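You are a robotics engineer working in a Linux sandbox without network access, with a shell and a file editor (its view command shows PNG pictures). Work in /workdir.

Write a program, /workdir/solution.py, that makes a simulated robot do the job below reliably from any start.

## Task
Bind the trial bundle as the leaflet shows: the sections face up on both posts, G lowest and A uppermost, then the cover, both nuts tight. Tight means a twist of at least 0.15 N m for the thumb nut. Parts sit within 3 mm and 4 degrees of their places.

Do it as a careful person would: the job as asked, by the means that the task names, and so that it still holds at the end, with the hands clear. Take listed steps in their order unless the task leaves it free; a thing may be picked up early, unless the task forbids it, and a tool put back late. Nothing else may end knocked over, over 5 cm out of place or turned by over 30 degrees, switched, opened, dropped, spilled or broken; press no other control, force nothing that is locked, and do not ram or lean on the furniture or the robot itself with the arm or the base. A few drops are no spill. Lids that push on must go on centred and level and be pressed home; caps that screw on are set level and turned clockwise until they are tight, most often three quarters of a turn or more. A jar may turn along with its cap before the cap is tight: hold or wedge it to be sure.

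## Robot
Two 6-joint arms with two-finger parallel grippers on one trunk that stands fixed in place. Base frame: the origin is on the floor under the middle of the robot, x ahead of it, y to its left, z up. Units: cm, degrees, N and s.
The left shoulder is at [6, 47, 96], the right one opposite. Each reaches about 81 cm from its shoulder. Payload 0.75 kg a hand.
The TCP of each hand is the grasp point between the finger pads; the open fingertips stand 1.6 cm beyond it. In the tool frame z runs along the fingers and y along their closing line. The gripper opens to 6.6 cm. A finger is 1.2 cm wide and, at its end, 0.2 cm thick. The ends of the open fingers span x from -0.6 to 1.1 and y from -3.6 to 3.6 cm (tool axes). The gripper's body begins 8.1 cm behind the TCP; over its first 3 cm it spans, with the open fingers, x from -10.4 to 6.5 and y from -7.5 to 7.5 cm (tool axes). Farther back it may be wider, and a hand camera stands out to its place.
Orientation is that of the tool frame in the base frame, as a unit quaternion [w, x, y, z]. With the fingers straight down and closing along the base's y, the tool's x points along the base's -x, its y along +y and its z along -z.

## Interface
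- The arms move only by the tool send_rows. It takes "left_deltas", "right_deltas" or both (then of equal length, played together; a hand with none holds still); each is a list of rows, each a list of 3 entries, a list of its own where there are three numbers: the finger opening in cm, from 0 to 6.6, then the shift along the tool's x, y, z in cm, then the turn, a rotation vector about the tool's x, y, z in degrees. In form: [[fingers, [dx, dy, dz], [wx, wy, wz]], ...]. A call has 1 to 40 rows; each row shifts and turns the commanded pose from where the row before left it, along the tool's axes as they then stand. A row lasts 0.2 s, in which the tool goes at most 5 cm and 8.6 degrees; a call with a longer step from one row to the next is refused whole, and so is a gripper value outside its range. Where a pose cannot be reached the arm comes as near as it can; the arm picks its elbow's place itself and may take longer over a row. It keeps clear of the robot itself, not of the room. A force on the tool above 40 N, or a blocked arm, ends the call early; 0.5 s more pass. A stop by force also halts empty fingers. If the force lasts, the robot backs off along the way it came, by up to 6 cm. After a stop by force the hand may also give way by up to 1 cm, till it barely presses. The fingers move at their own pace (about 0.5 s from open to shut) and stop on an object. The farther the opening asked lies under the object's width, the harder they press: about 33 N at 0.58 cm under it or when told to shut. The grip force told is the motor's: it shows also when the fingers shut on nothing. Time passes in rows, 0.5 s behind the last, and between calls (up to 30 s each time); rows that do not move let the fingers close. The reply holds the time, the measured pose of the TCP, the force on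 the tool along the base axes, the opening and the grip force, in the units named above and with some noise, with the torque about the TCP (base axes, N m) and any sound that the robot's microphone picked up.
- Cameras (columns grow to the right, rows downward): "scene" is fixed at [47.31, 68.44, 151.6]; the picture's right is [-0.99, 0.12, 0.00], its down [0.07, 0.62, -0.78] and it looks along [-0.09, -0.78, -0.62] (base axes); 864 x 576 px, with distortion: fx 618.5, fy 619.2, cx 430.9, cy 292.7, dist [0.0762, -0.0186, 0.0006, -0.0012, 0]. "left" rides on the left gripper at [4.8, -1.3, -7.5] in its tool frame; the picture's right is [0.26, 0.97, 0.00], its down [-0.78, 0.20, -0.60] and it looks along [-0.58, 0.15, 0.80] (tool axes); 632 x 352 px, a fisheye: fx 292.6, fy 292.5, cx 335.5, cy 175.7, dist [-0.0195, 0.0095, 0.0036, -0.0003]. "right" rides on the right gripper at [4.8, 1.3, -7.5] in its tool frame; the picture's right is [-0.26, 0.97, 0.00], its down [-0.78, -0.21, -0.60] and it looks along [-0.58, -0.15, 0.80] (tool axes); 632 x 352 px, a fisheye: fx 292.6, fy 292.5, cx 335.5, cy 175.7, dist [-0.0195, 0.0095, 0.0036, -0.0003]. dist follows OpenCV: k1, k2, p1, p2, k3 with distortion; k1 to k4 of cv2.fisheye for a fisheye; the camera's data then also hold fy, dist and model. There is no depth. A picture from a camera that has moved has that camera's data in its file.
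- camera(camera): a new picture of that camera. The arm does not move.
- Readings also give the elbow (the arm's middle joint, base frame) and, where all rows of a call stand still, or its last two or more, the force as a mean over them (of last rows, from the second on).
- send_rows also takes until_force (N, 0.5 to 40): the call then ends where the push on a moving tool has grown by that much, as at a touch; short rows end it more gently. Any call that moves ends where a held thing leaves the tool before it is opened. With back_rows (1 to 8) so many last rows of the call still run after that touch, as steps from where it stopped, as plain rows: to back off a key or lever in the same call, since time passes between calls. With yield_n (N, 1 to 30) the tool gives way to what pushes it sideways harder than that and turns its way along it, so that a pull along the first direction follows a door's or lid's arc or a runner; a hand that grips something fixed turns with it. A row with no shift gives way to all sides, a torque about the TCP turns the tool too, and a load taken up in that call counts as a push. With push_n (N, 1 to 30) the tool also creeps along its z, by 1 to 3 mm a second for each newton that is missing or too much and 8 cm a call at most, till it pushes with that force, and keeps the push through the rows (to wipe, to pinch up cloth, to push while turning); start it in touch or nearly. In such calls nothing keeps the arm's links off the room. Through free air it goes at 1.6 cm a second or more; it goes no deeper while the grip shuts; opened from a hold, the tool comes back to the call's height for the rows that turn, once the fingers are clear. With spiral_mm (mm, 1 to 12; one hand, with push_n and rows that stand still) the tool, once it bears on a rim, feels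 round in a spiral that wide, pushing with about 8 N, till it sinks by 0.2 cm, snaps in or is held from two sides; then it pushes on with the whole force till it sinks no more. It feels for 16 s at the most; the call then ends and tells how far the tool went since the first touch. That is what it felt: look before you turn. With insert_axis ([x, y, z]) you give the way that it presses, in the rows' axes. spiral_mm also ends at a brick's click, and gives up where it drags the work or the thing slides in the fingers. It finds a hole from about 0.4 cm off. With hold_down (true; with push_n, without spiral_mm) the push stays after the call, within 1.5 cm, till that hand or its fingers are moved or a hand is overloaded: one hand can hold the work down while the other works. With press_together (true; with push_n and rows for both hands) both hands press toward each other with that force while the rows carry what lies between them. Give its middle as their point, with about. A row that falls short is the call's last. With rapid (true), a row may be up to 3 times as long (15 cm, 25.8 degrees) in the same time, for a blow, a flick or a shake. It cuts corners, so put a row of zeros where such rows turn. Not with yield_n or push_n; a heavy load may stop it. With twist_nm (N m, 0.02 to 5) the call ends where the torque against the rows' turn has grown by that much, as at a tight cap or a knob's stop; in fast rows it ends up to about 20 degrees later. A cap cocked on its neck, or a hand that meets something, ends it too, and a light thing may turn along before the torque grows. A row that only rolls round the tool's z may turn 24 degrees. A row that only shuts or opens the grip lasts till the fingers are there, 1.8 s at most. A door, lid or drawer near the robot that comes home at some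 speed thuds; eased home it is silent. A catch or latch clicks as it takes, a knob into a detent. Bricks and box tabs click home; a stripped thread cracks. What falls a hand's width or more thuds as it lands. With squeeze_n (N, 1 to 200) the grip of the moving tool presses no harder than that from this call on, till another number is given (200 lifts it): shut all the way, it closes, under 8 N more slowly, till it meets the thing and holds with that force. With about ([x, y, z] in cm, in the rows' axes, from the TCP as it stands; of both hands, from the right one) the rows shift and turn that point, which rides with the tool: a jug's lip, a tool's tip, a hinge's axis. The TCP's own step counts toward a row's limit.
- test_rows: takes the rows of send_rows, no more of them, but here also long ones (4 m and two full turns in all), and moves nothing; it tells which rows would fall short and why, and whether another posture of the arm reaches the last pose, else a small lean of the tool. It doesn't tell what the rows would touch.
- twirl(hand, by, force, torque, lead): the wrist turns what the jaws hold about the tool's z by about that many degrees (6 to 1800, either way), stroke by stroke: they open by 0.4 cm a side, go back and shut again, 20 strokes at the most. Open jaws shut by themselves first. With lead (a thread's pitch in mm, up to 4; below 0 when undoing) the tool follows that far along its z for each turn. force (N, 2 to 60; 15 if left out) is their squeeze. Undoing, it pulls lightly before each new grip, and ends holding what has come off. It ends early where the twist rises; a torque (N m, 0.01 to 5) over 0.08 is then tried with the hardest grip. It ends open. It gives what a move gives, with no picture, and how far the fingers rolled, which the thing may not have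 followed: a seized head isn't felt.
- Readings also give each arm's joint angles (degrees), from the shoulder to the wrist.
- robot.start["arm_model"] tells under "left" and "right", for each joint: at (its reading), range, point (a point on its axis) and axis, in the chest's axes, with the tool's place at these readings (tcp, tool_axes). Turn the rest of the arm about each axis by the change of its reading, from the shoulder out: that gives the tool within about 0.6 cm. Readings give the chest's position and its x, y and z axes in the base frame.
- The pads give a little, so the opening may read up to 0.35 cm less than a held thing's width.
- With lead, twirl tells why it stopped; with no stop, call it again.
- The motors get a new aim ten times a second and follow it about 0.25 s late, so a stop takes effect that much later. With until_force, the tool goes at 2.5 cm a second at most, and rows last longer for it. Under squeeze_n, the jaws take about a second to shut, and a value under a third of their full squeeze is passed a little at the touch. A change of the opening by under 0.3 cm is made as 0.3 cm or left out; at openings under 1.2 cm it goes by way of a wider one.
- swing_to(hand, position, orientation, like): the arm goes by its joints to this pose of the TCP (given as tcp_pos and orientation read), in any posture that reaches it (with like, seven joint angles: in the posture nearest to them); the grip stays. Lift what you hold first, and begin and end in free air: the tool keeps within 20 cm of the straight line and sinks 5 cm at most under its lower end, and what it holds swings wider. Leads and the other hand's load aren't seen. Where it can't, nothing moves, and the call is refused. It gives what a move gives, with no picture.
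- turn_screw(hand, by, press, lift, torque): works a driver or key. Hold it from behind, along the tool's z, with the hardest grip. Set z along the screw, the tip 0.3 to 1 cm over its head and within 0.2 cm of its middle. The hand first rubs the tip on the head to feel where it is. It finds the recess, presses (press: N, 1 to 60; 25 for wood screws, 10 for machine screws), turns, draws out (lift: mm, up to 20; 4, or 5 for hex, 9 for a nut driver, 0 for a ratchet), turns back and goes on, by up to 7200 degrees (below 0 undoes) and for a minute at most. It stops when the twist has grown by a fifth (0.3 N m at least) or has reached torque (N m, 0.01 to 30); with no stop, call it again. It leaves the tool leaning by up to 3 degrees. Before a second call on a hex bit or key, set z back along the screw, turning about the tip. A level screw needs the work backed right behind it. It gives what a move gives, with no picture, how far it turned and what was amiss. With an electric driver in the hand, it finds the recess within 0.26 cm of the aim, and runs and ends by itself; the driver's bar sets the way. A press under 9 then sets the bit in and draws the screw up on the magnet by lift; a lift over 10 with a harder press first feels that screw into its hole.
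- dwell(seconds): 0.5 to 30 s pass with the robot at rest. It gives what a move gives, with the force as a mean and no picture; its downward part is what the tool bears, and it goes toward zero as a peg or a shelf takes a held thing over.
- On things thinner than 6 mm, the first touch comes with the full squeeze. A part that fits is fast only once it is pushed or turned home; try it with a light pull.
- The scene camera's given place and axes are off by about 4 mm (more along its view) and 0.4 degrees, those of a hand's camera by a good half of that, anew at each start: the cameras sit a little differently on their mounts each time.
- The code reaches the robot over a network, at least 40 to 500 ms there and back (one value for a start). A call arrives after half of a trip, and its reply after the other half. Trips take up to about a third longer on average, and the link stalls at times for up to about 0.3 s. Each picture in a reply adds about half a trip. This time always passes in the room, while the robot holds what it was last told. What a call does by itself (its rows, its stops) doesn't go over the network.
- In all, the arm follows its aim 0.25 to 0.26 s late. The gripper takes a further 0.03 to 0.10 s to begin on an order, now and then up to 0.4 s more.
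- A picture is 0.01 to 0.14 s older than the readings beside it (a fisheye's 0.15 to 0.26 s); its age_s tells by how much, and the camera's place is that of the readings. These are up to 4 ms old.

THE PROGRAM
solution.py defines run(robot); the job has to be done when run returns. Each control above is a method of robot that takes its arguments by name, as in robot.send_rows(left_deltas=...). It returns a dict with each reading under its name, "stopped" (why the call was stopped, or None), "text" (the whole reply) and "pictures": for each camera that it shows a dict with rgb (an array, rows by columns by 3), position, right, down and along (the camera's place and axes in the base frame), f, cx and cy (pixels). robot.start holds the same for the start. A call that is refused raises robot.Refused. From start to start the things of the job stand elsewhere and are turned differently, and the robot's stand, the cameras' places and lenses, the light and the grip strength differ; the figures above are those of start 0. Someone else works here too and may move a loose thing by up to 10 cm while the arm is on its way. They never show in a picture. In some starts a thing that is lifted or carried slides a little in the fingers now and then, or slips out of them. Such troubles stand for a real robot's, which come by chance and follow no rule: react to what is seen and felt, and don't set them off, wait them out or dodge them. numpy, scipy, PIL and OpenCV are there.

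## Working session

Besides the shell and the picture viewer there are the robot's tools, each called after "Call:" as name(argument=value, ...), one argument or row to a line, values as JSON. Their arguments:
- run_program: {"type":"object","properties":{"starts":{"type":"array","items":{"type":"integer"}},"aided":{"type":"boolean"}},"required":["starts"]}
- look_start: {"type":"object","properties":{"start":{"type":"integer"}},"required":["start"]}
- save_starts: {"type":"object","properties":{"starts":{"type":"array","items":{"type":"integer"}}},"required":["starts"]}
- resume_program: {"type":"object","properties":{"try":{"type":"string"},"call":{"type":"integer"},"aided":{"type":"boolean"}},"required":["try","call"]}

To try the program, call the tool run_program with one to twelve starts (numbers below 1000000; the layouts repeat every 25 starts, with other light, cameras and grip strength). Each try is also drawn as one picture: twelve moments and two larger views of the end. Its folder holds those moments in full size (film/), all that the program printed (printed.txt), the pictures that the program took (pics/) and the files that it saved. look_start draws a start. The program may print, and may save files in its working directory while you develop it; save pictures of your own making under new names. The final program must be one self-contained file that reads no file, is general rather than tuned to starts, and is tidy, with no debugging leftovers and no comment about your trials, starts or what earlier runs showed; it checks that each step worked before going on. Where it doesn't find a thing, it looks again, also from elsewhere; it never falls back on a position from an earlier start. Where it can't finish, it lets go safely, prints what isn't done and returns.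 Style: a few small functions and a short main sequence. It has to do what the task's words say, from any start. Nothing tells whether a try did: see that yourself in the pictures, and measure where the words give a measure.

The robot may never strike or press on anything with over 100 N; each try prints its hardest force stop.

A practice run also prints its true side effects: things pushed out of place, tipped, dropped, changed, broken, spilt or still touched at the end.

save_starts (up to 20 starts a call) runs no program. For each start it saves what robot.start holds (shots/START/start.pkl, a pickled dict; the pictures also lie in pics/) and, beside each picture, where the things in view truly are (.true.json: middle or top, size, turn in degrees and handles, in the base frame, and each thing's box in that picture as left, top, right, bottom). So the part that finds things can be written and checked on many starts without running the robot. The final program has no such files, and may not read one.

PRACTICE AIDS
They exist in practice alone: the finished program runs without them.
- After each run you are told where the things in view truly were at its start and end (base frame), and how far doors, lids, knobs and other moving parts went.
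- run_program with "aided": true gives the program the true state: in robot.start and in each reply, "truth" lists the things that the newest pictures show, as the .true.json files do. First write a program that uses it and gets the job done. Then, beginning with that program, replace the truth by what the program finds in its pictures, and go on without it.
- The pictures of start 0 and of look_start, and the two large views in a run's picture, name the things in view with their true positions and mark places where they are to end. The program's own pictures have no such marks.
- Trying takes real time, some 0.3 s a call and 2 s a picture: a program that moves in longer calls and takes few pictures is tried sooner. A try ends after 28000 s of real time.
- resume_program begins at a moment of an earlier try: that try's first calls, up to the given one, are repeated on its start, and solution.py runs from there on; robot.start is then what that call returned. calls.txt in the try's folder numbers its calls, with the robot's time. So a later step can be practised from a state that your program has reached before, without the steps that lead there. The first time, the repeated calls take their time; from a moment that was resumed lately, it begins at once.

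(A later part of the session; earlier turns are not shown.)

```bash
cd /workdir && ls && ls dev src && wc -l src/*.py && cat dev/build.sh && cat dev/sol_main.py
```

```text
dev
geo2.pkl
pics
runs
shots
solution.py
src
start0
view
dev:
__pycache__
b1.py
b2.py
build.sh
cam.py
col2.py
colstat.py
core.py
core_old.py
creep.py
d2.py
dry.py
dv.py
err1.py
err2.py
f.sh
feas.py
fing.py
geo1.py
geo2.py
geo3.py
geo4.py
id1.py
kin.py
layouts.py
lib0.py
lk.py
mont.py
n1.py
n10.py
n2.py
n3.py
n4.py
n5.py
n6.py
n7.py
n8.py
n9.py
o1.py
r.sh
rep.py
rig.py
sheet.py
slips.py
sol_main.py
t1.py
t10.py
t11.py
t12.py
t13.py
t2.py
t3.py
t4.py
t5.py
t6.py
t7.py
t8.py
t9.py
topdown.py
truths.py

src:
00_head.py
10_space.py
20_things.py
30_vision.py
40_arm.py
50_room.py
60_survey.py
70_plates.py
80_nuts.py
90_main.py
   13 src/00_head.py
   75 src/10_space.py
  117 src/20_things.py
  194 src/30_vision.py
  191 src/40_arm.py
  163 src/50_room.py
  118 src/60_survey.py
  304 src/70_plates.py
  329 src/80_nuts.py
   30 src/90_main.py
 1534 total
#!/bin/bash
cd /workdir && cat src/[0-9]*.py > dev/core.py
import sys; sys.path.insert(0,'/workdir/dev')
import os; os.environ['OMP_NUM_THREADS']=os.environ['OPENBLAS_NUM_THREADS']='1'
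from rig import *
def run(robot):
    room=begin(robot)
    try:
        survey(room); save(room,'survey')
        for plate in room.plates:
            lay(room,plate); save(room,plate.name[-1])
        park(room,room.left)
        for i,post in enumerate(POSTS):
            bind(room,room.jig.pose@shift(*(post+POST_TOP*Z))); save(room,f'n{i}')
        print('DONE')
    except Exception as e:
        log(traceback.format_exc()); print('FAIL',room.robot.n,repr(e),'<'.join(f.name for f in traceback.extract_tb(e.__traceback__)[::-1][:6]))
        for c in 'scene','left','right': room.robot.camera(camera=c)
    for arm in room.right,room.left: let_go(room,arm)
```

```bash
cd /workdir && cat src/00_head.py src/10_space.py src/20_things.py src/30_vision.py
```

```text
"""Bind the trial bundle: seven sections and the cover onto two posts, then both thumb nuts."""
from contextlib import suppress
from copy import copy
from itertools import combinations, permutations, product

import cv2
import numpy as np
from scipy.linalg import block_diag
from scipy.optimize import least_squares, linear_sum_assignment
from scipy.sparse.csgraph import dijkstra
from scipy.spatial import ConvexHull
from scipy.spatial.transform import Rotation

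# ---------------------------------------------------------------- poses (4 x 4, cm and degrees)

inv, norm = np.linalg.inv, np.linalg.norm
X, Y, Z = np.eye(3)


def pose(axes=np.eye(3), at=(0, 0, 0)):
    result = np.tile(np.eye(4), np.broadcast_shapes(np.shape(axes)[:-2], np.shape(at)[:-1]) + (1, 1))
    result[..., :3, :3], result[..., :3, 3] = axes, at
    return result


def shift(x=0., y=0., z=0.):
    return pose(at=np.stack(np.broadcast_arrays(x, y, z), -1))


def turn(x=0., y=0., z=0.):
    vector = np.stack(np.broadcast_arrays(x, y, z), -1).astype(float)
    axes = Rotation.from_rotvec(np.nan_to_num(vector).reshape(-1, 3), degrees=True).as_matrix()
    return pose(axes.reshape(vector.shape + (3,)))


def twist(step):
    """A pose as its shift and its rotation vector."""
    return np.concatenate([step[..., :3, 3], Rotation.from_matrix(step[..., :3, :3]).as_rotvec(degrees=True)], -1)


def untwist(six):
    six = np.moveaxis(six, -1, 0)
    return shift(*six[:3]) @ turn(*six[3:])


def between(start, end, count):
    return start @ untwist(np.linspace(0, twist(inv(start) @ end), count + 1)[1:])


def place(frame, points):
    points = np.asarray(points, float)
    moved = points.reshape(-1, 3) @ frame[..., :3, :3].swapaxes(-1, -2) + frame[..., None, :3, 3]
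    return moved.reshape(frame.shape[:-2] + points.shape)


def unit(vectors):
    return vectors / (norm(vectors, axis=-1, keepdims=True) + 1e-12)


def grid(*ranges):
    return np.stack(np.meshgrid(*ranges, indexing="ij"), -1).reshape(-1, len(ranges)).astype(float)


def spread(limit, step):
    return np.arange(-int(limit / step), int(limit / step) + 1) * step


class Solid:
    """The convex hull of some corners, with points along its edges."""

    def __init__(self, corners):
        self.planes = np.unique(ConvexHull(corners).equations.round(5), axis=0)
        on = abs(corners @ self.planes[:, :3].T + self.planes[:, 3]) < .01
        self.points = np.concatenate([corners] + [
            np.linspace(corners[i], corners[j], 2 + int(norm(corners[i] - corners[j]) / 3))[1:-1]
            for i, j in combinations(range(len(corners)), 2) if (on[i] & on[j]).sum() > 1])

    def hides(self, eye, points):
        outside = self.planes[:, :3] @ eye + self.planes[:, 3] + .02
        rate = (points - eye) @ self.planes[:, :3].T + 1e-12
        cut = -outside / rate
        return np.where(rate < 0, cut, 0).max(-1).clip(0) < np.where(rate > 0, cut, 1).min(-1).clip(None, 1)


def box(xs, ys, zs):
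    return Solid(grid(xs, ys, zs))


# ---------------------------------------------------------------- the things' shapes

TABLE, BOARD = 74., 80.2  # heights of the table and of the back board's face
POSTS, POST_TOP = np.array([[0., -4., 0.], [0., 4., 0.]]), 5.25
NUT_RADIUS, NUT_HEIGHT = 1.135, 1.3
STACK = [  # from below: name, paint, thickness, place of the tab
    ("section G", "grey", .4, -9), ("section F", "pink", .6, -6), ("section E", "blue", .6, -3),
    ("section D", "green", .6, 0), ("section C", "yellow", .7, 3), ("section B", "orange", .4, 6),
    ("section A", "red", .5, 9), ("cover", "purple", .2, None)]


def edge(start, end, outward, facing=Z, beyond=(0, 0, 0), spacing=.4):
    """Marks along a line where paint ends. Each holds its point, the line's way, the way out of the paint,
    the painted face's normal and that of a face beyond which has the same paint."""
    start, end = np.array(start, float), np.array(end, float)
    count = max(1, int(norm(end - start) / spacing))
    points = start + (end - start) * (np.arange(count)[:, None] + .5) / count
    return np.array([[point, unit(end - start), outward, facing, beyond] for point in points])


def window(xs, ys):
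    """Marks round a rectangle that is left out of the paint."""
    return np.concatenate([edge((x, ys[0] + .3, 0), (x, ys[1] - .3, 0), side * X) for x, side in zip(xs, (1, -1))] +
                          [edge((xs[0] + .3, y, 0), (xs[1] - .3, y, 0), side * Y) for y, side in zip(ys, (1, -1))])


def ring(centre, radius, sign, count=12):
    ways = turn(z=np.arange(count) * 360 / count)[:, :3, 0]
    return np.array([[centre + radius * way, np.cross(Z, way), sign * way, Z, 0 * Z] for way in ways])


def box_edges(*spans):
    """Marks on the long edges of a painted box, once for either face that meets there."""
    axes, marks = np.eye(3), []
    for (i, j, k), a, b in product(permutations(range(3)), (0, 1), (0, 1)):
        start, end = np.zeros(3), np.zeros(3)
        start[[i, j, k]] = spans[i][a], spans[j][b], spans[k][0]
        end[[i, j, k]] = spans[i][a], spans[j][b], spans[k][1]
        if norm(end - start) > .5:
            marks.append(edge(start, end, (2 * a - 1) * axes[i], (2 * b - 1) * axes[j], (2 * a - 1) * axes[i]))
    return np.concatenate(marks)


class Body:
    """A rigid thing: its solids, its pose, its paint and the marks where that ends."""

    def __init__(self, solids, frame=np.eye(4), paint=None, marks=np.zeros((0, 5, 3))):
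        self.solids, self.pose, self.paint, self.marks = solids, frame, paint, marks

    def marks_for(self, eye):
        """The marks that show from a point given in the body's frame."""
        sight = unit(eye - self.marks[:, 0])
        return self.marks[((sight * self.marks[:, 3]).sum(-1) > .08) & ((sight * self.marks[:, 4]).sum(-1) <= .08)]


class Plate(Body):
    """A section or a board. The origin is on its face between the holes; x runs from the tab edge to the holes."""

    def __init__(self, name, paint, thickness, tab, label=True):
        self.name, self.thickness, self.label = name, thickness, label
        self.front, self.back, side, sheet = (-13.9, 1.5, 10.8, .2) if tab is None else (-13.6, 1.2, 10.5, .08)
        spans = (self.front, self.back), (-side, side)
        solids, marks = [box(*spans, (-thickness, 0))], [box_edges(*spans, (-sheet, 0))]
        if tab is not None:
            solids.append(box((self.front - 1.4, self.front + .1), (tab - 1.5, tab + 1.5), (-sheet - .1, .1)))
        if label:
            marks += [window((-11, -4.4) if tab is None else (-10.72, -5.71), (-7, 7))]
            marks += [ring(hole, .32, -1) for hole in POSTS]
        super().__init__(solids, paint=paint, marks=np.concatenate(marks))

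    def marks_for(self, eye):
        marks = super().marks_for(eye)
        return marks[unit(eye - marks[:, 0])[:, 2] > .1]


class Round(Body):
    """Upright brass cylinders, known by their outline against whatever lies behind them."""

    def __init__(self, centres, radius, bottom, top):
        self.centres, self.radius, self.bottom, self.top = centres, radius, bottom, top
        rim = ring(0, .9 * radius, 1, 6)[:, 0]
        super().__init__([Solid(np.r_[centre + rim + bottom * Z, centre + rim + top * Z]) for centre in centres])

    def marks_for(self, eye):
        marks = []
        for centre in self.centres:
            side = unit(np.cross(Z, eye - centre))
            for way in side, -side:
                foot = centre + self.radius * way
                marks.append(edge(foot + self.bottom * Z, foot + self.top * Z, way, spacing=.2))
            for height in self.bottom, self.top:
                rim = ring(centre + height * Z, self.radius, 1, 12 + int(20 * self.radius))
                near = ((eye - rim[:, 0]) * rim[:, 2]).sum(-1) > 0
                marks.append(rim[near != ((eye[2] > height) == (height == self.top))])
        return np.concatenate(marks)


class Nut(Round):
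    """A thumb nut: a disc with a dark bore, on a short hub. The origin is in the middle of the hub's underside."""

    def __init__(self, frame):
        super().__init__(np.zeros((1, 3)), NUT_RADIUS, .43, NUT_HEIGHT - .03)
        self.pose = frame

    def marks_for(self, eye):
        bore = ring(NUT_HEIGHT * Z, .25, 1)
        return np.r_[super().marks_for(eye), bore[unit(eye - bore[:, 0])[:, 2] > .3]]


def wooden_jig():
    """The jig's platform, lip and fences. The origin is between the posts, on the back board."""
    spans = [((-14.39, 2.36), (-11.67, 11.67), (-1.48, -.28)), ((-14.42, -14.), (-11.2, 11.2), (-.28, .05)),
             ((1.63, 2.35), (-11.68, 11.68), (-.28, .7)), ((-6.13, 1.63), (10.93, 11.68), (-.28, .7)),
             ((-6.13, 1.63), (-11.68, -10.93), (-.28, .7))]
    return Body([box(*span) for span in spans], paint="wood", marks=np.concatenate([box_edges(*s) for s in spans]))


# ---------------------------------------------------------------- pictures

PAINTS = {  # each in shade and in light, against the table's grey
    "white": [(1., 1., 1.), (1.3, 1.3, 1.3)], "grey": [(.58, .58, .57), (.75, .75, .74)],
    "black": [(.15, .15, .15), (.33, .33, .33)], "wood": [(.5, .37, .22), (.95, .77, .48), (1.2, 1.06, .84)],
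    "purple": [(.27, .14, .28), (.55, .32, .58), (.72, .5, .78)], "red": [(.74, .26, .24), (1., .45, .42)],
    "orange": [(.95, .58, .23), (1.25, .88, .48)], "yellow": [(.85, .7, .26), (1.2, 1.1, .5)],
    "green": [(.42, .7, .4), (.65, .97, .68)], "blue": [(.28, .43, .64), (.5, .72, 1.)],
    "pink": [(1.05, .76, .88), (1.25, 1.03, 1.18)]}


def tint(rgb):
    """Colours as two chroma values and a lightness that counts for little."""
    light = rgb.mean(-1) + .06
    return np.stack([(rgb[..., 0] - rgb[..., 1]) / light,
                     .6 * (rgb[..., 0] + rgb[..., 1] - 2 * rgb[..., 2]) / light, .3 * np.log(light)], -1)


def sample(image, pixels):
    flat = np.nan_to_num(pixels).reshape(-1, pixels.shape[-2], 2).clip(-9, 9999).astype(np.float32)
    parts = [cv2.remap(image, flat[i:i + 30000], None, cv2.INTER_LINEAR, borderMode=cv2.BORDER_REPLICATE)
             for i in range(0, len(flat), 30000)]
    return np.concatenate(parts).reshape(pixels.shape[:-1] + image.shape[2:])


class View:
    """A picture, its lens, and the pose of its camera."""

    def __init__(self, picture, fingers=()):
        axes = np.array([picture["right"], picture["down"], picture["along"]]).T
        self.pose = pose(Rotation.from_matrix(axes).as_matrix(), picture["position"])
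        self.lens, self.fingers = picture, fingers
        rgb = picture["rgb"].astype(np.float32) + 1
        red, green, blue = rgb[::4, ::4].reshape(-1, 3).T
        plain = (abs((red + blue) / green - 2) < .16) & (abs(blue / red - .88) < .2) & (green > 90)
        self.rgb = rgb / np.median(np.c_[red, green, blue][plain], axis=0) if plain.sum() > 50 else rgb / 170
        self.tint = tint(cv2.GaussianBlur(self.rgb, (0, 0), .7))
        self.paints, self.shares = dict(PAINTS), {}

    def project(self, points):
        x, y, z = np.moveaxis(place(inv(self.pose), points), -1, 0)
        k = self.lens["dist"]
        if self.lens["model"] == "fisheye":
            radius = np.hypot(x, y) + 1e-9
            angle = np.arctan2(radius, z).clip(None, 1.5)
            scale = angle * np.polyval([*k[3::-1], 1], angle ** 2) / radius
            u, v = x * scale, y * scale
        else:
            x, y = (x / z.clip(1e-3)).clip(-1.5, 1.5), (y / z.clip(1e-3)).clip(-1.5, 1.5)
            r2 = x * x + y * y
            scale = np.polyval([k[4], k[1], k[0], 1], r2)
            u = x * scale + 2 * k[2] * x * y + k[3] * (r2 + 2 * x * x)
            v = y * scale + 2 * k[3] * x * y + k[2] * (r2 + 2 * y * y)
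        return np.stack([self.lens["f"] * u + self.lens["cx"], self.lens["fy"] * v + self.lens["cy"]], -1)

    def holds(self, pixels):
        size = np.array(self.rgb.shape[1::-1])
        inside = ((pixels > 4) & (pixels < size - 5)).all(-1)
        if self.lens["model"] == "fisheye":
            inside &= norm(pixels - [self.lens["cx"], self.lens["cy"]], axis=-1) < 1.05 * self.lens["f"]
        return inside

    def clear(self, points, bodies):
        """Which points these bodies don't hide."""
        clear = np.ones(len(points), bool)
        for body in bodies:
            back = inv(body.pose)
            eye, local = place(back, self.pose[:3, 3]), place(back, points)
            for solid in body.solids:
                clear[clear] = ~solid.hides(eye, local[clear])
        return clear

    def sees(self, points, bodies):
        return self.holds(self.project(points)) & self.clear(points, [*bodies, Body(self.fingers, self.pose)])

    def adapt(self, plate, bodies):
        """Add a plate's paint and its label's white, as the light falls on them here, to the known shades."""
        face = grid(np.arange(-13, 1), spread(9, 1.5), [.05])
        on_label = (abs(face[:, 0] + 8.2) < 2.5) & (abs(face[:, 1]) < 7) & plate.label
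        for paint, part in (plate.paint, ~on_label), ("white", on_label):
            points = place(plate.pose, face[part])
            points = points[self.sees(points, [plate, *bodies])]
            if len(points) > 12:
                shade = np.median(sample(self.rgb, self.project(points)), axis=0)
                self.paints[paint], self.shares = [*self.paints[paint], shade], {}

    def marks(self, body, bodies):
        """The body's marks in sight: their points, their pixels and the way out of the paint in the picture."""
        marks = body.marks_for(place(inv(body.pose), self.pose[:3, 3]))
        marks = marks[self.sees(place(body.pose, marks[:, 0]), bodies)]
        pixels, along, outward = (self.project(place(body.pose, marks[:, 0] + step))
                                  for step in (0, .05 * marks[:, 1], .05 * marks[:, 2]))
        normal = unit(along - pixels)[:, ::-1] * [1, -1]
        return place(body.pose, marks[:, 0]), pixels, normal * np.sign(((outward - pixels) * normal).sum(-1))[:, None]

    def share(self, paint):
        """For each pixel, how likely it is to show that paint."""
        if not self.shares:
            odds = {name: sum((.003 + cv2.transform(np.square(self.tint - shade), np.ones((1, 3)))) ** -2
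                              for shade in tint(np.float32(shades))) for name, shades in self.paints.items()}
            total = sum(odds.values())
            self.shares = {name: (value / total).astype(np.float32) for name, value in odds.items()}
        return self.shares[paint]


def crossings(view, body, bodies, reach):
    """Where the picture shows the body's paint end, near each mark: points, normals, misses in pixels, weights."""
    points, pixels, normal = view.marks(body, bodies)
    if not len(points):
        return points, normal, np.zeros(0), np.zeros(0)
    steps = np.arange(-reach - 2, reach + 2.1, .5)
    line = pixels[:, None] + normal[:, None] * steps[:, None]
    rgb = np.mean([sample(view.rgb, line + side * normal[:, None, ::-1] * [1, -1]) for side in (-1, 0, 1)], axis=0)
    if body.paint:
        share = sample(view.share(body.paint), line)
    else:
        share = (norm(rgb - rgb[:, -2:-1], axis=-1) / .25).clip(0, 1)
    slope = norm(rgb[:, 2:] - rgb[:, :-2], axis=-1)
    peak = (slope[:, 3:-3] >= slope[:, 2:-4]) & (slope[:, 3:-3] >= slope[:, 4:-2])
    score = peak * (slope[:, 3:-3] / .06).clip(0, 1) * (share[:, :-8] - share[:, 8:]).clip(0)
    best = (score / (1 + (steps[4:-4] / reach) ** 2)).argmax(1)
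    rows = np.arange(len(best))
    window = slope[rows[:, None], best[:, None] + np.arange(1, 6)]
    window = (window - .5 * window[:, 2:3]).clip(0) + 1e-9
    miss = steps[best + 4] + window @ np.linspace(-1, 1, 5) / window.sum(1)
    return points, normal, miss, (score[rows, best] / .4).clip(0, 1) * (score[rows, best] > .1)


def leverage(view, points, normal, frame):
    """Pixels along the normals that the points go for each cm and degree that they move with the frame."""
    pixels = view.project(points)
    push = np.stack([((view.project(points + .01 * axis) - pixels) * normal).sum(-1) / .01
                     for axis in frame[:3, :3].T], -1)
    return np.c_[push, np.radians(np.cross(place(inv(frame), points), push))]


def within(shifts, turns, pivot=(0, 0, 0)):
    """How firmly a pose is believed that may be off by so many cm and degrees, at and about a point of its own."""
    rows = np.eye(6)
    rows[:3, 3:] = np.radians(np.cross(pivot, np.eye(3)))
    rows /= np.r_[np.ones(3) * shifts, np.ones(3) * turns][:, None]
    return rows.T @ rows


def fit(view, shown, free, others=(), reaches=(10, 10, 8, 6, 4, 3, 2, 2)):
    """Move what is free (bodies or the view, each with how firmly its pose is believed) till the shown bodies'
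    marks lie on the picture's edges. Gives, for each shown body, how many marks met an edge and how many it shows."""
    expected, trust = [thing.pose for thing in free], block_diag(*free.values())
    for reach in reaches:
        matrix, met = trust.copy(), []
        vector = trust @ np.concatenate([twist(inv(thing.pose) @ first) for thing, first in zip(free, expected)])
        for body in shown:
            points, normal, miss, weight = crossings(view, body, [*shown, *others], reach)
            met.append([np.sum((weight > 0) & (abs(miss) < 1.2)), len(miss)])
            weight = .3 * weight / (1 + (4 * miss / reach) ** 2) * (2 / reach) ** 2
            rows = np.hstack([leverage(view, points, normal, thing.pose) * ((thing is body) - (thing is view))
                              for thing in free])
            matrix += rows.T @ (rows * weight[:, None])
            vector += rows.T @ (miss * weight)
        covariance = inv(matrix)
        for i, (thing, step) in enumerate(zip(free, (covariance @ vector).reshape(-1, 6))):
            thing.pose, thing.scatter = thing.pose @ untwist(step), covariance[6 * i:6 * i + 6, 6 * i:6 * i + 6]
    return np.array(met)


def matched(met, least, share=.5):
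    found, shown = met.reshape(-1, 2).sum(0)
    return found >= max(least, share * shown)


def contrast(view, body, frames, others, width, count=50):
    """For the body at each of these poses near its own: how well its paint ends where its marks are."""
    marks = body.marks_for(place(inv(body.pose), view.pose[:3, 3]))
    marks = marks[view.clear(place(body.pose, marks[:, 0]), others)]
    marks = marks[::len(marks) // count + 1]
    if not len(marks):
        return np.zeros(len(frames))
    inner, outer = (view.project(place(frames, marks[:, 0] + side * marks[:, 2])) for side in (-width, width))
    share = view.share(body.paint)
    return ((sample(share, inner) - sample(share, outer)) * view.holds(outer)).mean(-1)


def about(frame, *ranges):
    """Motions in the room: each combination of these shifts (x, y, z) and turns (x, y, z) in the frame's axes."""
    return frame @ untwist(grid(*ranges)) @ inv(frame)


def search(view, bodies, motions, others=(), width=.5):
    """The motion after which the bodies match the picture best, and how well they then do."""
    score = np.mean([contrast(view, body, motions @ body.pose, [*bodies, *others], width)
                     for body in bodies if body.paint], axis=0)
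    return motions[score.argmax()], score.max()
```

```bash
cd /workdir && cat src/40_arm.py src/50_room.py src/60_survey.py
```

```text
# ---------------------------------------------------------------- the arms

UPPER_ARM, FOREARM, HAND = (5.955, 30.), 30., 20.
LOWEST, HIGHEST = np.array([-120, -70, 16, -171, 12, -171]), np.array([120, 69.5, 165, 171, 116, 171])
# How far friction and sag leave each joint from its aim, going down and going up.
LAG = np.array([[.17, 2.3, .8, .17, .2, .2], [-.2, .12, -.25, -.15, -.3, -.15]])
# The doubt about each joint's zero, about the shoulder's pose and about the camera's mount.
ARM_DOUBT = np.array([2.5, 1.5, 1.5, 4, 2, 3, .6, .6, .15, .1, .1, .4, .2, .2, .2, .25, .25, .25])
EMPTY = .07  # fingers that have shut on nothing are nearer than this
FINGER = np.concatenate([grid((-.6, .9), (0, .3), [1.6]), grid((-1.2, 1.75), (0, 2.9), [-2.6]),
                         grid((-1.8, 2.1), (0, 3.6), [-4.2]), grid((-2, 2.3), (0, 3.6), [-8.1])])
LINKS = [[box((-2.5, 8), (-3.5, 3.5), (8, 33))], [box((0, 32), (-3.2, 3.2), (-3, 3))],
         [box((-2.2, 2.3), (-7.5, 7.5), (-10.6, -8.1)), box((-3.3, 3.3), (-3.5, 3.5), (-21, -10)),
          box((-11, -3), (-2.6, 2.6), (-15, -8.5)), box((2.6, 6.5), (-2.6, 2.6), (-10, -6.5))]]


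class Unfinished(Exception):
    """A step that can't be done."""


class Dropped(Unfinished):
    """What a hand carried has left it."""


def links(base, side, joints):
    """The poses of the upper arm, the forearm and the tool."""
    waist, shoulder, elbow, roll, bend, spin = np.moveaxis(joints, -1, 0)
    upper = base @ turn(z=side * waist) @ turn(y=shoulder)
    fore = upper @ shift(UPPER_ARM[0], 0, UPPER_ARM[1]) @ turn(y=elbow - 90) @ turn(x=side * roll)
    return upper, fore, fore @ shift(FOREARM) @ turn(y=bend + 90) @ turn(z=side * spin) @ shift(z=HAND)


def joints_for(base, side, tools):
    """The joints that give these tool poses; out of reach the elbow comes out straight."""
    tools = inv(base) @ tools
    x, y, z = np.moveaxis(tools[..., :3, 3] - HAND * tools[..., :3, 2], -1, 0)
    upper, crook = np.hypot(*UPPER_ARM), np.arctan2(*UPPER_ARM)
    reach = norm([x, y, z], axis=0)
    at_shoulder = np.arccos(np.clip((upper ** 2 + reach ** 2 - FOREARM ** 2) / (2 * upper * reach), -1, 1))
    at_elbow = np.arccos(np.clip((reach ** 2 - upper ** 2 - FOREARM ** 2) / (2 * upper * FOREARM), -1, 1))
    waist, shoulder, elbow = np.degrees([np.arctan2(y, x), np.arctan2(np.hypot(x, y), z) - at_shoulder - crook,
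                                         at_elbow + crook])
    rest = inv(turn(z=waist) @ turn(y=shoulder + elbow - 90)) @ tools @ turn(y=-90)
    roll, bend, spin = np.degrees([np.arctan2(rest[..., 1, 0], -rest[..., 2, 0]), np.arccos(rest[..., 0, 0].clip(-1, 1)),
                                   np.arctan2(rest[..., 0, 1], rest[..., 0, 2])])
    return np.stack([side * waist, shoulder, elbow, side * roll, bend, side * spin], -1)


class Arm:
    """One arm. Its joints and its tool pose are the true ones, as far as its camera has shown the readings' errors."""

    def __init__(self, robot, hand):
        self.robot, self.hand, self.side = robot, hand, 1 if hand == "right" else -1
        model, chest = robot.start["arm_model"][hand], np.round(robot.start["chest position"], 1)
        self.shoulder = shift(*(chest + model["point"][1]))
        self.errors, self.sightings, self.sag = np.zeros(18), [], np.zeros(6)
        self.held, self.in_hand, self.opening = None, np.eye(4), 6.6
        self.take_in(robot.start)
        self.aim, self.mount = self.told, inv(self.told) @ View(robot.start["pictures"][hand]).pose

    def take_in(self, reply):
        w, *xyz = reply[self.hand + "_orientation"]
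        self.told = pose(Rotation.from_quat([*xyz, w]).as_matrix(), reply[self.hand + "_tcp_pos"])
        self.width, self.reply = reply[self.hand + "_gripper_width"], reply
        if self.held:
            self.held.pose = self.tool @ self.in_hand

    @property
    def joints(self):
        return joints_for(self.shoulder, self.side, self.told) + self.errors[:6]

    @property
    def tool(self):
        return self.links(self.joints)[2]

    def links(self, joints):
        return links(self.shoulder @ untwist(self.errors[6:12]), self.side, joints)

    def solve(self, tools):
        return joints_for(self.shoulder @ untwist(self.errors[6:12]), self.side, tools)

    def strain(self, joints):
        """A cost that grows toward the joints' limits and is infinite beyond them."""
        room = np.minimum(joints - self.errors[:6] - LOWEST, HIGHEST - joints + self.errors[:6])
        return np.where(room > 0, np.exp(-room.clip(0) / 8), np.inf).sum(-1)

    def camera(self, read, errors):
        tool = links(self.shoulder @ untwist(errors[6:12]), self.side, read + errors[:6])[2]
        return tool @ self.mount @ untwist(errors[12:])

    def fingers(self, width):
        return [FINGER * [1, sign, 1] + sign * width / 2 * Y for sign in (-1, 1)]

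    def bodies(self):
        upper, fore, tool = self.links(self.joints)
        return [Body(LINKS[0], upper), Body(LINKS[1], fore),
                Body(LINKS[2] + [Solid(finger) for finger in self.fingers(self.width)], tool)]

    def view(self, reply):
        return View(reply["pictures"][self.hand], [Solid(place(inv(self.mount), f)) for f in self.fingers(self.width)])

    def look(self):
        """A new picture from the hand's camera, at the pose where that is believed to be."""
        self.take_in(self.robot.dwell(seconds=.5))
        view = self.view(self.robot.camera(camera=self.hand))
        view.read = joints_for(self.shoulder, self.side, view.pose @ inv(self.mount))
        view.pose = self.camera(view.read, self.errors)
        return view

    def calibrate(self, view):
        """Fit the readings' errors to all pictures whose true pose was found."""
        scatter = view.scatter + np.diag(np.repeat([.06, .12], 3) ** 2)
        self.sightings.append((view.read, inv(view.pose), inv(np.linalg.cholesky(scatter))))
        read, back, weight = map(np.array, zip(*self.sightings))

        def misses(errors):
            miss = weight @ twist(back @ self.camera(read, errors))[..., None]
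            return np.r_[miss.ravel(), errors / ARM_DOUBT]

        self.errors = least_squares(misses, self.errors, loss="soft_l1", f_scale=2, max_nfev=12).x

    def aim_for(self, joints, way=0):
        """The pose to command for these joints, when each comes down (-1), comes up (1) or rests (0)."""
        lag = self.sag + (LAG[0] * (1 - way) + LAG[1] * (1 + way)) / 2
        return links(self.shoulder, self.side, joints - self.errors[:6] - lag)[2]

    def resume(self):
        """Make the commanded pose known, at the start and after a call that was stopped."""
        self.aim = self.aim_for(self.joints)
        x, y, z, w = Rotation.from_matrix(self.aim[:3, :3]).as_quat().tolist()
        self.take_in(self.robot.swing_to(hand=self.hand, position=self.aim[:3, 3].tolist(), orientation=[w, x, y, z]))

    def send(self, aims, **options):
        poses = [self.aim]
        for aim in aims:
            step = twist(inv(poses[-1]) @ aim)
            poses.extend(between(poses[-1], aim, 1 + int(max(norm(step[:3]) / 4.9, norm(step[3:]) / 8.5))))
        steps, self.aim = twist(inv(poses[:-1]) @ poses[1:]), poses[-1]
        for first in range(0, len(steps), 40):
            rows = [[float(self.opening), step[:3].tolist(), step[3:].tolist()] for step in steps[first:first + 40]]
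            self.take_in(self.robot.send_rows(**{self.hand + "_deltas": rows}, **options))
            if self.reply["stopped"]:
                self.aim = self.told
            if self.held and self.width < EMPTY:
                self.held = None
                raise Dropped(f"the {self.hand} hand has lost its load")
            if self.reply["stopped"]:
                return False
        return True

    def grip(self, opening, squeeze=200):
        if opening != self.opening:
            self.opening = opening
            self.send([self.aim_for(self.joints)] * 2, squeeze_n=squeeze)

    def follow(self, path, pace=1., way=None, **options):
        """Drive the joints through a path, each aimed past its goal by its lag; tell whether nothing stopped them."""
        path = np.vstack([self.joints, path])
        fine = np.vstack([path[:1]] + [np.linspace(a, b, 2 + int(abs(b - a).max() / 2))[1:] for a, b in zip(path, path[1:])])
        tools = self.links(fine)[2]
        steps = twist(inv(tools[:-1]) @ tools[1:])
        clock = np.r_[0, np.maximum(norm(steps[:, :3], axis=1) / 3.5, norm(steps[:, 3:], axis=1) / 6.5).cumsum() / pace]
        ticks = np.linspace(0, clock[-1], 2 + int(clock[-1]))
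        marks = np.array([np.interp(ticks, clock, column) for column in fine.T]).T
        trend, aims = np.zeros(6), []
        for before, mark in zip(marks, marks[1:]):
            trend = (.8 * trend + (mark - before) / .1).clip(-1, 1)
            aims.append(self.aim_for(mark, trend if way is None else way))
        return self.send(aims, **options)

    def glide(self, tool, pace=.5):
        """Move the tool straight to a pose; go on when it's only stopped by parting from what it has let go."""
        step = twist(inv(self.tool) @ tool)
        if not self.follow(self.solve(between(self.tool, tool, 1 + int(norm(step[:3]) + norm(step[3:]) / 3))), pace):
            if "left the tool" in self.reply["stopped"]:
                self.glide(tool, pace)

    def settle(self, tool, tolerance, onward=-Z, point=(0, 0, 0)):
        """Bring a point of the tool exactly to its place. At each try all joints come from 2 cm behind, the way
        that they turn when the tool goes on, so that their lags repeat and can be learnt."""
        goal = self.solve(tool)
        run_up = 2 * (self.solve(shift(*onward) @ tool) - goal)
        way = np.copysign(1, run_up)
        for _ in range(4):
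            self.follow([goal - way * np.maximum(abs(run_up), [.5, 1, 1.2, .8, .8, .8])], .5, -way)
            self.follow([goal], .13, way)
            miss = place(self.tool, point) - place(tool, point)
            print("settle", miss)
            self.sag = (self.sag + .8 * (self.joints - goal)).clip(-1, 1)
            if norm(miss - .5 * (miss @ onward) * onward) < tolerance:
                break
# ---------------------------------------------------------------- the room and the ways through it

PARKED = np.array([0, -35, 95, 0, 100, 0.])
UPRIGHT = pose(np.array([-Z, -X, Y]).T)  # a plate standing on its hole edge and facing along y


class Sorter(Body):
    """Four slots in a row along y, which is also the way that the plates face."""

    def __init__(self, frame, plates):
        super().__init__([box((-8, 8), (-10, 10), (0, 5))], frame)
        self.plates = list(plates)
        for plate, y in zip(plates, (np.arange(4) - 1.5) * 5.5):
            plate.pose = frame @ shift(0, y + plate.thickness / 2, 1.4 + plate.back) @ UPRIGHT

    def move(self, motion):
        for body in self, *self.plates:
            body.pose = motion @ body.pose

    def hull(self):
        if not self.plates:
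            return self
        points = np.concatenate([place(inv(self.pose) @ plate.pose, solid.points) for plate in self.plates for solid in plate.solids])
        return Body(self.solids + [box(*np.c_[points.min(0) - .3, points.max(0) + .3])], self.pose)


class Room:
    """What is known of the things, and the two arms among them."""

    def __init__(self, robot):
        self.robot, self.left, self.right = robot, Arm(robot, "left"), Arm(robot, "right")
        self.jig, self.posts = wooden_jig(), Round(POSTS, .25, 0, POST_TOP - .17)
        self.plates, self.stack = [Plate(*entry) for entry in STACK], [Plate("back board", "purple", .2, None, False)]
        self.sorters, self.bound = [], []
        self.table = Body([box((10, 120), (-120, 120), (0, TABLE))])
        self.stand = Body([box((-40, 18), (-90, 90), (78, 83.3))])
        self.unseen = [Body([box((20, 120), (-120, 120), (0, 92))])]

    def put_jig(self, frame):
        self.jig.pose = self.posts.pose = self.stack[0].pose = frame

    @property
    def height(self):
        return sum(plate.thickness for plate in self.stack[1:])

    def other(self, arm):
        return self.left if arm is self.right else self.right

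    def surroundings(self, arm):
        """What an arm keeps clear of even while it works: the furniture, the leaflet behind the jig, the other arm."""
        leaflet = Solid(np.r_[grid((4.5, 36), (-32, 32), [-6]), grid((17, 36), (-32, 32), [21])])
        other = self.other(arm)
        return [self.table, self.stand, Body([leaflet], self.jig.pose), *other.bodies(), *filter(None, [other.held])]

    def bundle(self):
        """The jig on its runners, with all that lies on it."""
        pile = np.r_[grid((-13.9, 1.6), (-10.9, 10.9), (-1, self.height)), grid([-15.1], (-10.5, -7.5), [0]),
                     grid([-15.1], (7.5, 10.5), [max(0, self.height - .2)])]
        return Body([box((-12, 1), (-9.7, 9.7), (-6.2, -1.5)), box((-14.4, 2.4), (-11.7, 11.7), (-1.5, .7)), Solid(pile),
                     box((-.3, .3), (-4.3, 4.3), (0, POST_TOP))], self.jig.pose)

    def obstacles(self, arm):
        sorters = [sorter.hull() for sorter in self.sorters]
        return [*self.surroundings(arm), self.bundle(), *sorters, *self.bound, *self.unseen]

    def screens(self, arm=None):
        """All that may hide something from that arm's camera."""
        bodies = [self.jig, *self.stack[-1:], *self.sorters, *(plate for sorter in self.sorters for plate in sorter.plates)]
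        for each in self.left, self.right:
            bodies += [*filter(None, [each.held]), *(each.bodies() if each is not arm else [])]
        return bodies


def gaps(arm, joints, obstacles, width=None):
    """For each posture, how far the arm and its load stay from each obstacle."""
    hand = [solid.points for solid in LINKS[2] + [Solid(finger) for finger in arm.fingers(width or arm.width)]]
    load = [place(arm.in_hand, solid.points) for solid in arm.held.solids] if arm.held else []
    parts = LINKS[0][0].points, LINKS[1][0].points, np.concatenate(hand + load)
    points = np.concatenate([place(*pair) for pair in zip(arm.links(np.reshape(joints, (-1, 6))), parts)], axis=1)
    return distances(points, obstacles)


def distances(points, obstacles):
    """From each set of points to each obstacle."""
    flat = np.r_[points.reshape(-1, 3).T, np.ones((1, points[..., 0].size))].astype(np.float32)
    return np.stack([np.min([(np.float32(solid.planes @ inv(body.pose)) @ flat).max(0).reshape(points.shape[:-1]).min(-1)
                             for solid in body.solids], axis=0) for body in obstacles], -1)


def route(arm, goal, obstacles, margin):
    """A short path of joints to the goal, searched among random postures. Only near its ends may the margin shrink."""
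    ends, random = np.array([arm.joints, goal]), np.random.default_rng(int(9 * margin))
    at_ends = gaps(arm, ends, obstacles)

    def clear(joints):
        away = abs(joints[:, None] - ends).max(-1)[..., None]
        return (gaps(arm, joints, obstacles) > np.minimum(margin, (at_ends - .3 + margin / 40 * away).min(1))).all(-1)

    def passable(a, b):
        return clear(np.linspace(a, b, 3 + int(abs(b - a).max() / 2.5))).all()

    if passable(*ends):
        return ends[1:]
    nearby = shift(*(random.normal([-3, 0, 8], 6, (120, 1, 3)).T)).reshape(-1, 1, 4, 4) @ arm.links(ends)[2]
    anywhere = ends[0] + random.random((250, 1)) * (goal - ends[0]) + random.normal([0, -12, -5, 0, 0, 0], 20, (250, 6))
    nodes = np.r_[arm.solve(nearby).reshape(-1, 6), anywhere]
    nodes = nodes[np.isfinite(arm.strain(nodes))]
    nodes = np.r_[ends, nodes[clear(nodes)]]
    lengths, checked = 4 + norm((nodes[:, None] - nodes) * [1, 1, 1, .4, .5, .3], axis=-1) ** 1.1, set()
    for _ in range(600):
        before, path = dijkstra(lengths, indices=1, return_predecessors=True)[1], [0]
        while before[path[-1]] >= 0:
            path.append(before[path[-1]])
        if path[-1] != 1:
            break
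        for pair in zip(path, path[1:]):
            if pair not in checked and not passable(*nodes[list(pair)]):
                lengths[pair] = lengths[pair[::-1]] = 0
                break
            checked.add(pair)
        else:
            return nodes[path[1:]]
    if margin > 1:
        return route(arm, goal, obstacles, margin / 2)
    raise Unfinished(f"the {arm.hand} arm finds no free way")


def travel(room, arm, goal):
    if not arm.follow(route(arm, goal, room.obstacles(arm), 3), .7 if arm.held else 1.):
        raise Unfinished(f"the {arm.hand} arm was stopped on its way: {arm.reply['stopped']}")


def park(room, arm):
    if abs(arm.joints - PARKED).max() > 10:
        travel(room, arm, PARKED)


def viewpoint(room, arm, bodies, nearest, shun=(), obstacles=(), margin=4., screens=(), way=-Z, cone=90):
    """The posture from which the arm's camera tells most about these bodies, away from those to be shunned.
    It looks the given way, give or take so many degrees."""
    random, count = np.random.default_rng(len(shun)), 30000
    centre = np.mean([place(body.pose, solid.points).mean(0) for body in bodies for solid in body.solids[:2]], axis=0)
    along = unit(random.normal(way, cone / 75, (count, 3)))
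    right = unit(np.cross(along, random.normal(size=(count, 3))))
    ranges = np.linspace(nearest, nearest + 24, count)[:, None]
    cameras = pose(np.stack([right, np.cross(along, right), along], -1), centre - along * ranges)
    cameras = cameras @ turn(x=random.uniform(-16, -4, count))
    joints = arm.solve(cameras @ inv(arm.mount))
    keep, blocking = [], [*room.obstacles(arm), *obstacles]
    for part in np.array_split(np.flatnonzero((arm.strain(joints) < 1.1) & (along @ way > np.cos(np.radians(cone)))), 12):
        if len(part) and len(keep) < 150:
            keep.extend(part[gaps(arm, joints[part], blocking).min(-1) > margin][:50])
    if not keep:
        raise Unfinished(f"the {arm.hand} camera can't be brought into view")
    view, screens, worth = arm.view(room.robot.start), [*bodies, *screens], []
    for view.pose, posture in zip(cameras[keep], joints[keep]):
        rows = [leverage(view, *view.marks(body, screens)[::2], body.pose) for body in bodies]
        told = np.mean([np.linalg.slogdet(part.T @ part + np.eye(6))[1] for part in rows])
        near = sum(np.exp(-norm(posture - other) / 40) for other in shun)
        worth.append(told - 12 * near - 2 * arm.strain(posture) - norm(posture - arm.joints) / 100)
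    return joints[keep[np.argmax(worth)]]


# ---------------------------------------------------------------- finding the things

def find_jig(room):
    """Find the jig in the fixed camera's picture; the arms' cameras are then calibrated on it."""
    view = View(room.robot.camera(camera="scene")["pictures"]["scene"])
    shown = [room.jig, *room.stack]
    room.put_jig(shift(50, 0, BOARD))
    motions = about(room.jig.pose, spread(22, .8), spread(40, .8), [0], [0], [0], spread(12, 4))
    room.put_jig(search(view, shown, motions, width=.6)[0] @ room.jig.pose)
    met = fit(view, shown, {body: within((1, 1, .001), (.001, .001, 3)) for body in shown}, room.screens())
    room.put_jig(room.jig.pose)
    return matched(met, 60)


def register(room, view, limit, others=()):
    """Find a hand camera's true pose from the jig in its picture, up to so many degrees from where it is believed."""
    top = room.stack[-1]
    motions = about(view.pose, [0], [0], [-1, 0, 1], *[spread(limit, .7)] * 2, spread(.8 * limit, 2))
    view.pose = inv(search(view, [room.jig, top], motions, others)[0]) @ view.pose
    view.adapt(top, [room.jig, *others])
    free = {view: within(1.5, 3), top: within((.05, .05, .02), .2)}
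    return matched(fit(view, [room.jig, top, room.posts], free, others, (12, 12, 8, 8, 6, 6, 4, 3, 2)), 80)


def calibrate(room, arm, views):
    """Learn the errors of an arm's readings from pictures of the jig, taken in unlike postures."""
    tried = []
    while len(arm.sightings) < views:
        if len(tried) > views + 3:
            raise Unfinished(f"the {arm.hand} camera doesn't find the jig")
        tried.append(viewpoint(room, arm, [room.jig], 26, tried, margin=3 if arm.sightings else 6))
        travel(room, arm, tried[-1])
        view = arm.look()
        if register(room, view, 4 if len(arm.sightings) > 1 else 10):
            arm.calibrate(view)


def spot_sorter(view, centre, plates):
    """The row of four of these plates, somewhere round a point, that matches the picture best."""
    along, across, best = spread(18, 1.5), spread(24, .5), (-1,)
    shifts = shift(*grid(along, across).T)
    toward = view.pose[:3, 3] - centre
    for yaw in np.degrees(np.arctan2(-toward[0], toward[1])) + spread(75, 5):
        frame, scores = shift(*centre) @ turn(z=yaw), []
        neighbour = Body([box((-20, 20), (.1, .2), (0, 11))], frame)
        for plate in plates:
            plate.pose = frame @ shift(0, plate.thickness / 2, 1.4 + plate.back) @ UPRIGHT
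            scores.append(contrast(view, plate, frame @ shifts @ inv(frame) @ plate.pose, [plate, neighbour], .8, 24))
        scores = np.reshape(scores, (len(plates), len(along), len(across)))
        rows = np.stack([scores[..., 11 * slot:len(across) - 33 + 11 * slot] for slot in range(4)])
        total = rows.max(1).clip(0).sum(0)
        i, j = np.unravel_index(total.argmax(), total.shape)
        if total[i, j] > best[0]:
            best = total[i, j], frame @ shift(along[i], across[j] + 8.25), rows[..., i, j]
    return Sorter(best[1], [plates[k] for k in linear_sum_assignment(-best[2])[1]])


def fit_sorter(view, sorter, limit):
    """Bring a sorter and its plates to where the picture shows them, up to so many cm from where they were."""
    plates, believed = sorter.plates, view.pose
    for reach, step in [(limit, .15 + limit / 14), (.9, .3)] if limit > 1 else []:
        motions = about(sorter.pose, spread(reach, 2 * step), spread(reach, step), [0], [0], [0], spread(3 * reach, 5 * step))
        sorter.move(search(view, plates, motions, [sorter], step + .1)[0])
    for plate in plates:
        view.adapt(plate, [sorter, *plates])
    doubt = within(.4, .7, place(inv(view.pose), sorter.pose[:3, 3] + 12 * Z))
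    met = fit(view, plates, {view: doubt}, [sorter])
    if matched(met, 30):
        sorter.move(believed @ inv(view.pose))
    return met


def front_view(room, sorter, reach, tried, margin=4):
    """A picture of a sorter from its front, by the arm that it faces, in a posture not tried yet."""
    arm = room.left if sorter.pose[1, 1] > 0 else room.right
    park(room, room.other(arm))
    arm.grip(6.6)
    way = unit(-sorter.pose[:3, 1] - Z)
    tried.append(viewpoint(room, arm, sorter.plates, reach, tried[-2:], margin=margin, way=way, cone=20))
    travel(room, arm, tried[-1])
    return arm.look()


def find_sorters(room):
    """Look on either side of the jig till every plate has been found in a sorter."""
    missing, tried = list(room.plates), []
    for x, y in (-8, 30), (-8, -30), (-16, 26), (-16, -26), (0, 26), (0, -26), (-8, 40), (-8, -40):
        centre = place(room.jig.pose, [x, y, TABLE - BOARD])
        if not missing or any(norm(sorter.pose[:3, 3] - centre) < 25 for sorter in room.sorters):
            continue
        sorter = Sorter(shift(*centre) @ turn(z=180 * (y > 0)), missing[:4])
        for reach in 40, 34:
            view = front_view(room, sorter, reach, tried)
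            sorter = spot_sorter(view, sorter.pose[:3, 3], missing)
            if all(matched(met, 25) for met in fit_sorter(view, sorter, 2)):
                room.sorters.append(sorter)
                missing = [plate for plate in missing if plate not in sorter.plates]
                break
    if missing:
        raise Unfinished("not found: " + ", ".join(plate.name for plate in missing))
    room.unseen = []


def survey(room):
    for arm in room.left, room.right:
        arm.resume()
        arm.glide(shift(z=max(0, 108 - arm.tool[2, 3])) @ arm.tool, 1)
    room.put_jig(shift(50, -15, BOARD))
    for arm in room.right, room.left:
        park(room, arm)
    if not any(find_jig(room) for _ in range(3)):
        raise Unfinished("the jig is not in sight")
    calibrate(room, room.left, 3)
    park(room, room.left)
    calibrate(room, room.right, 3)
    find_sorters(room)
```

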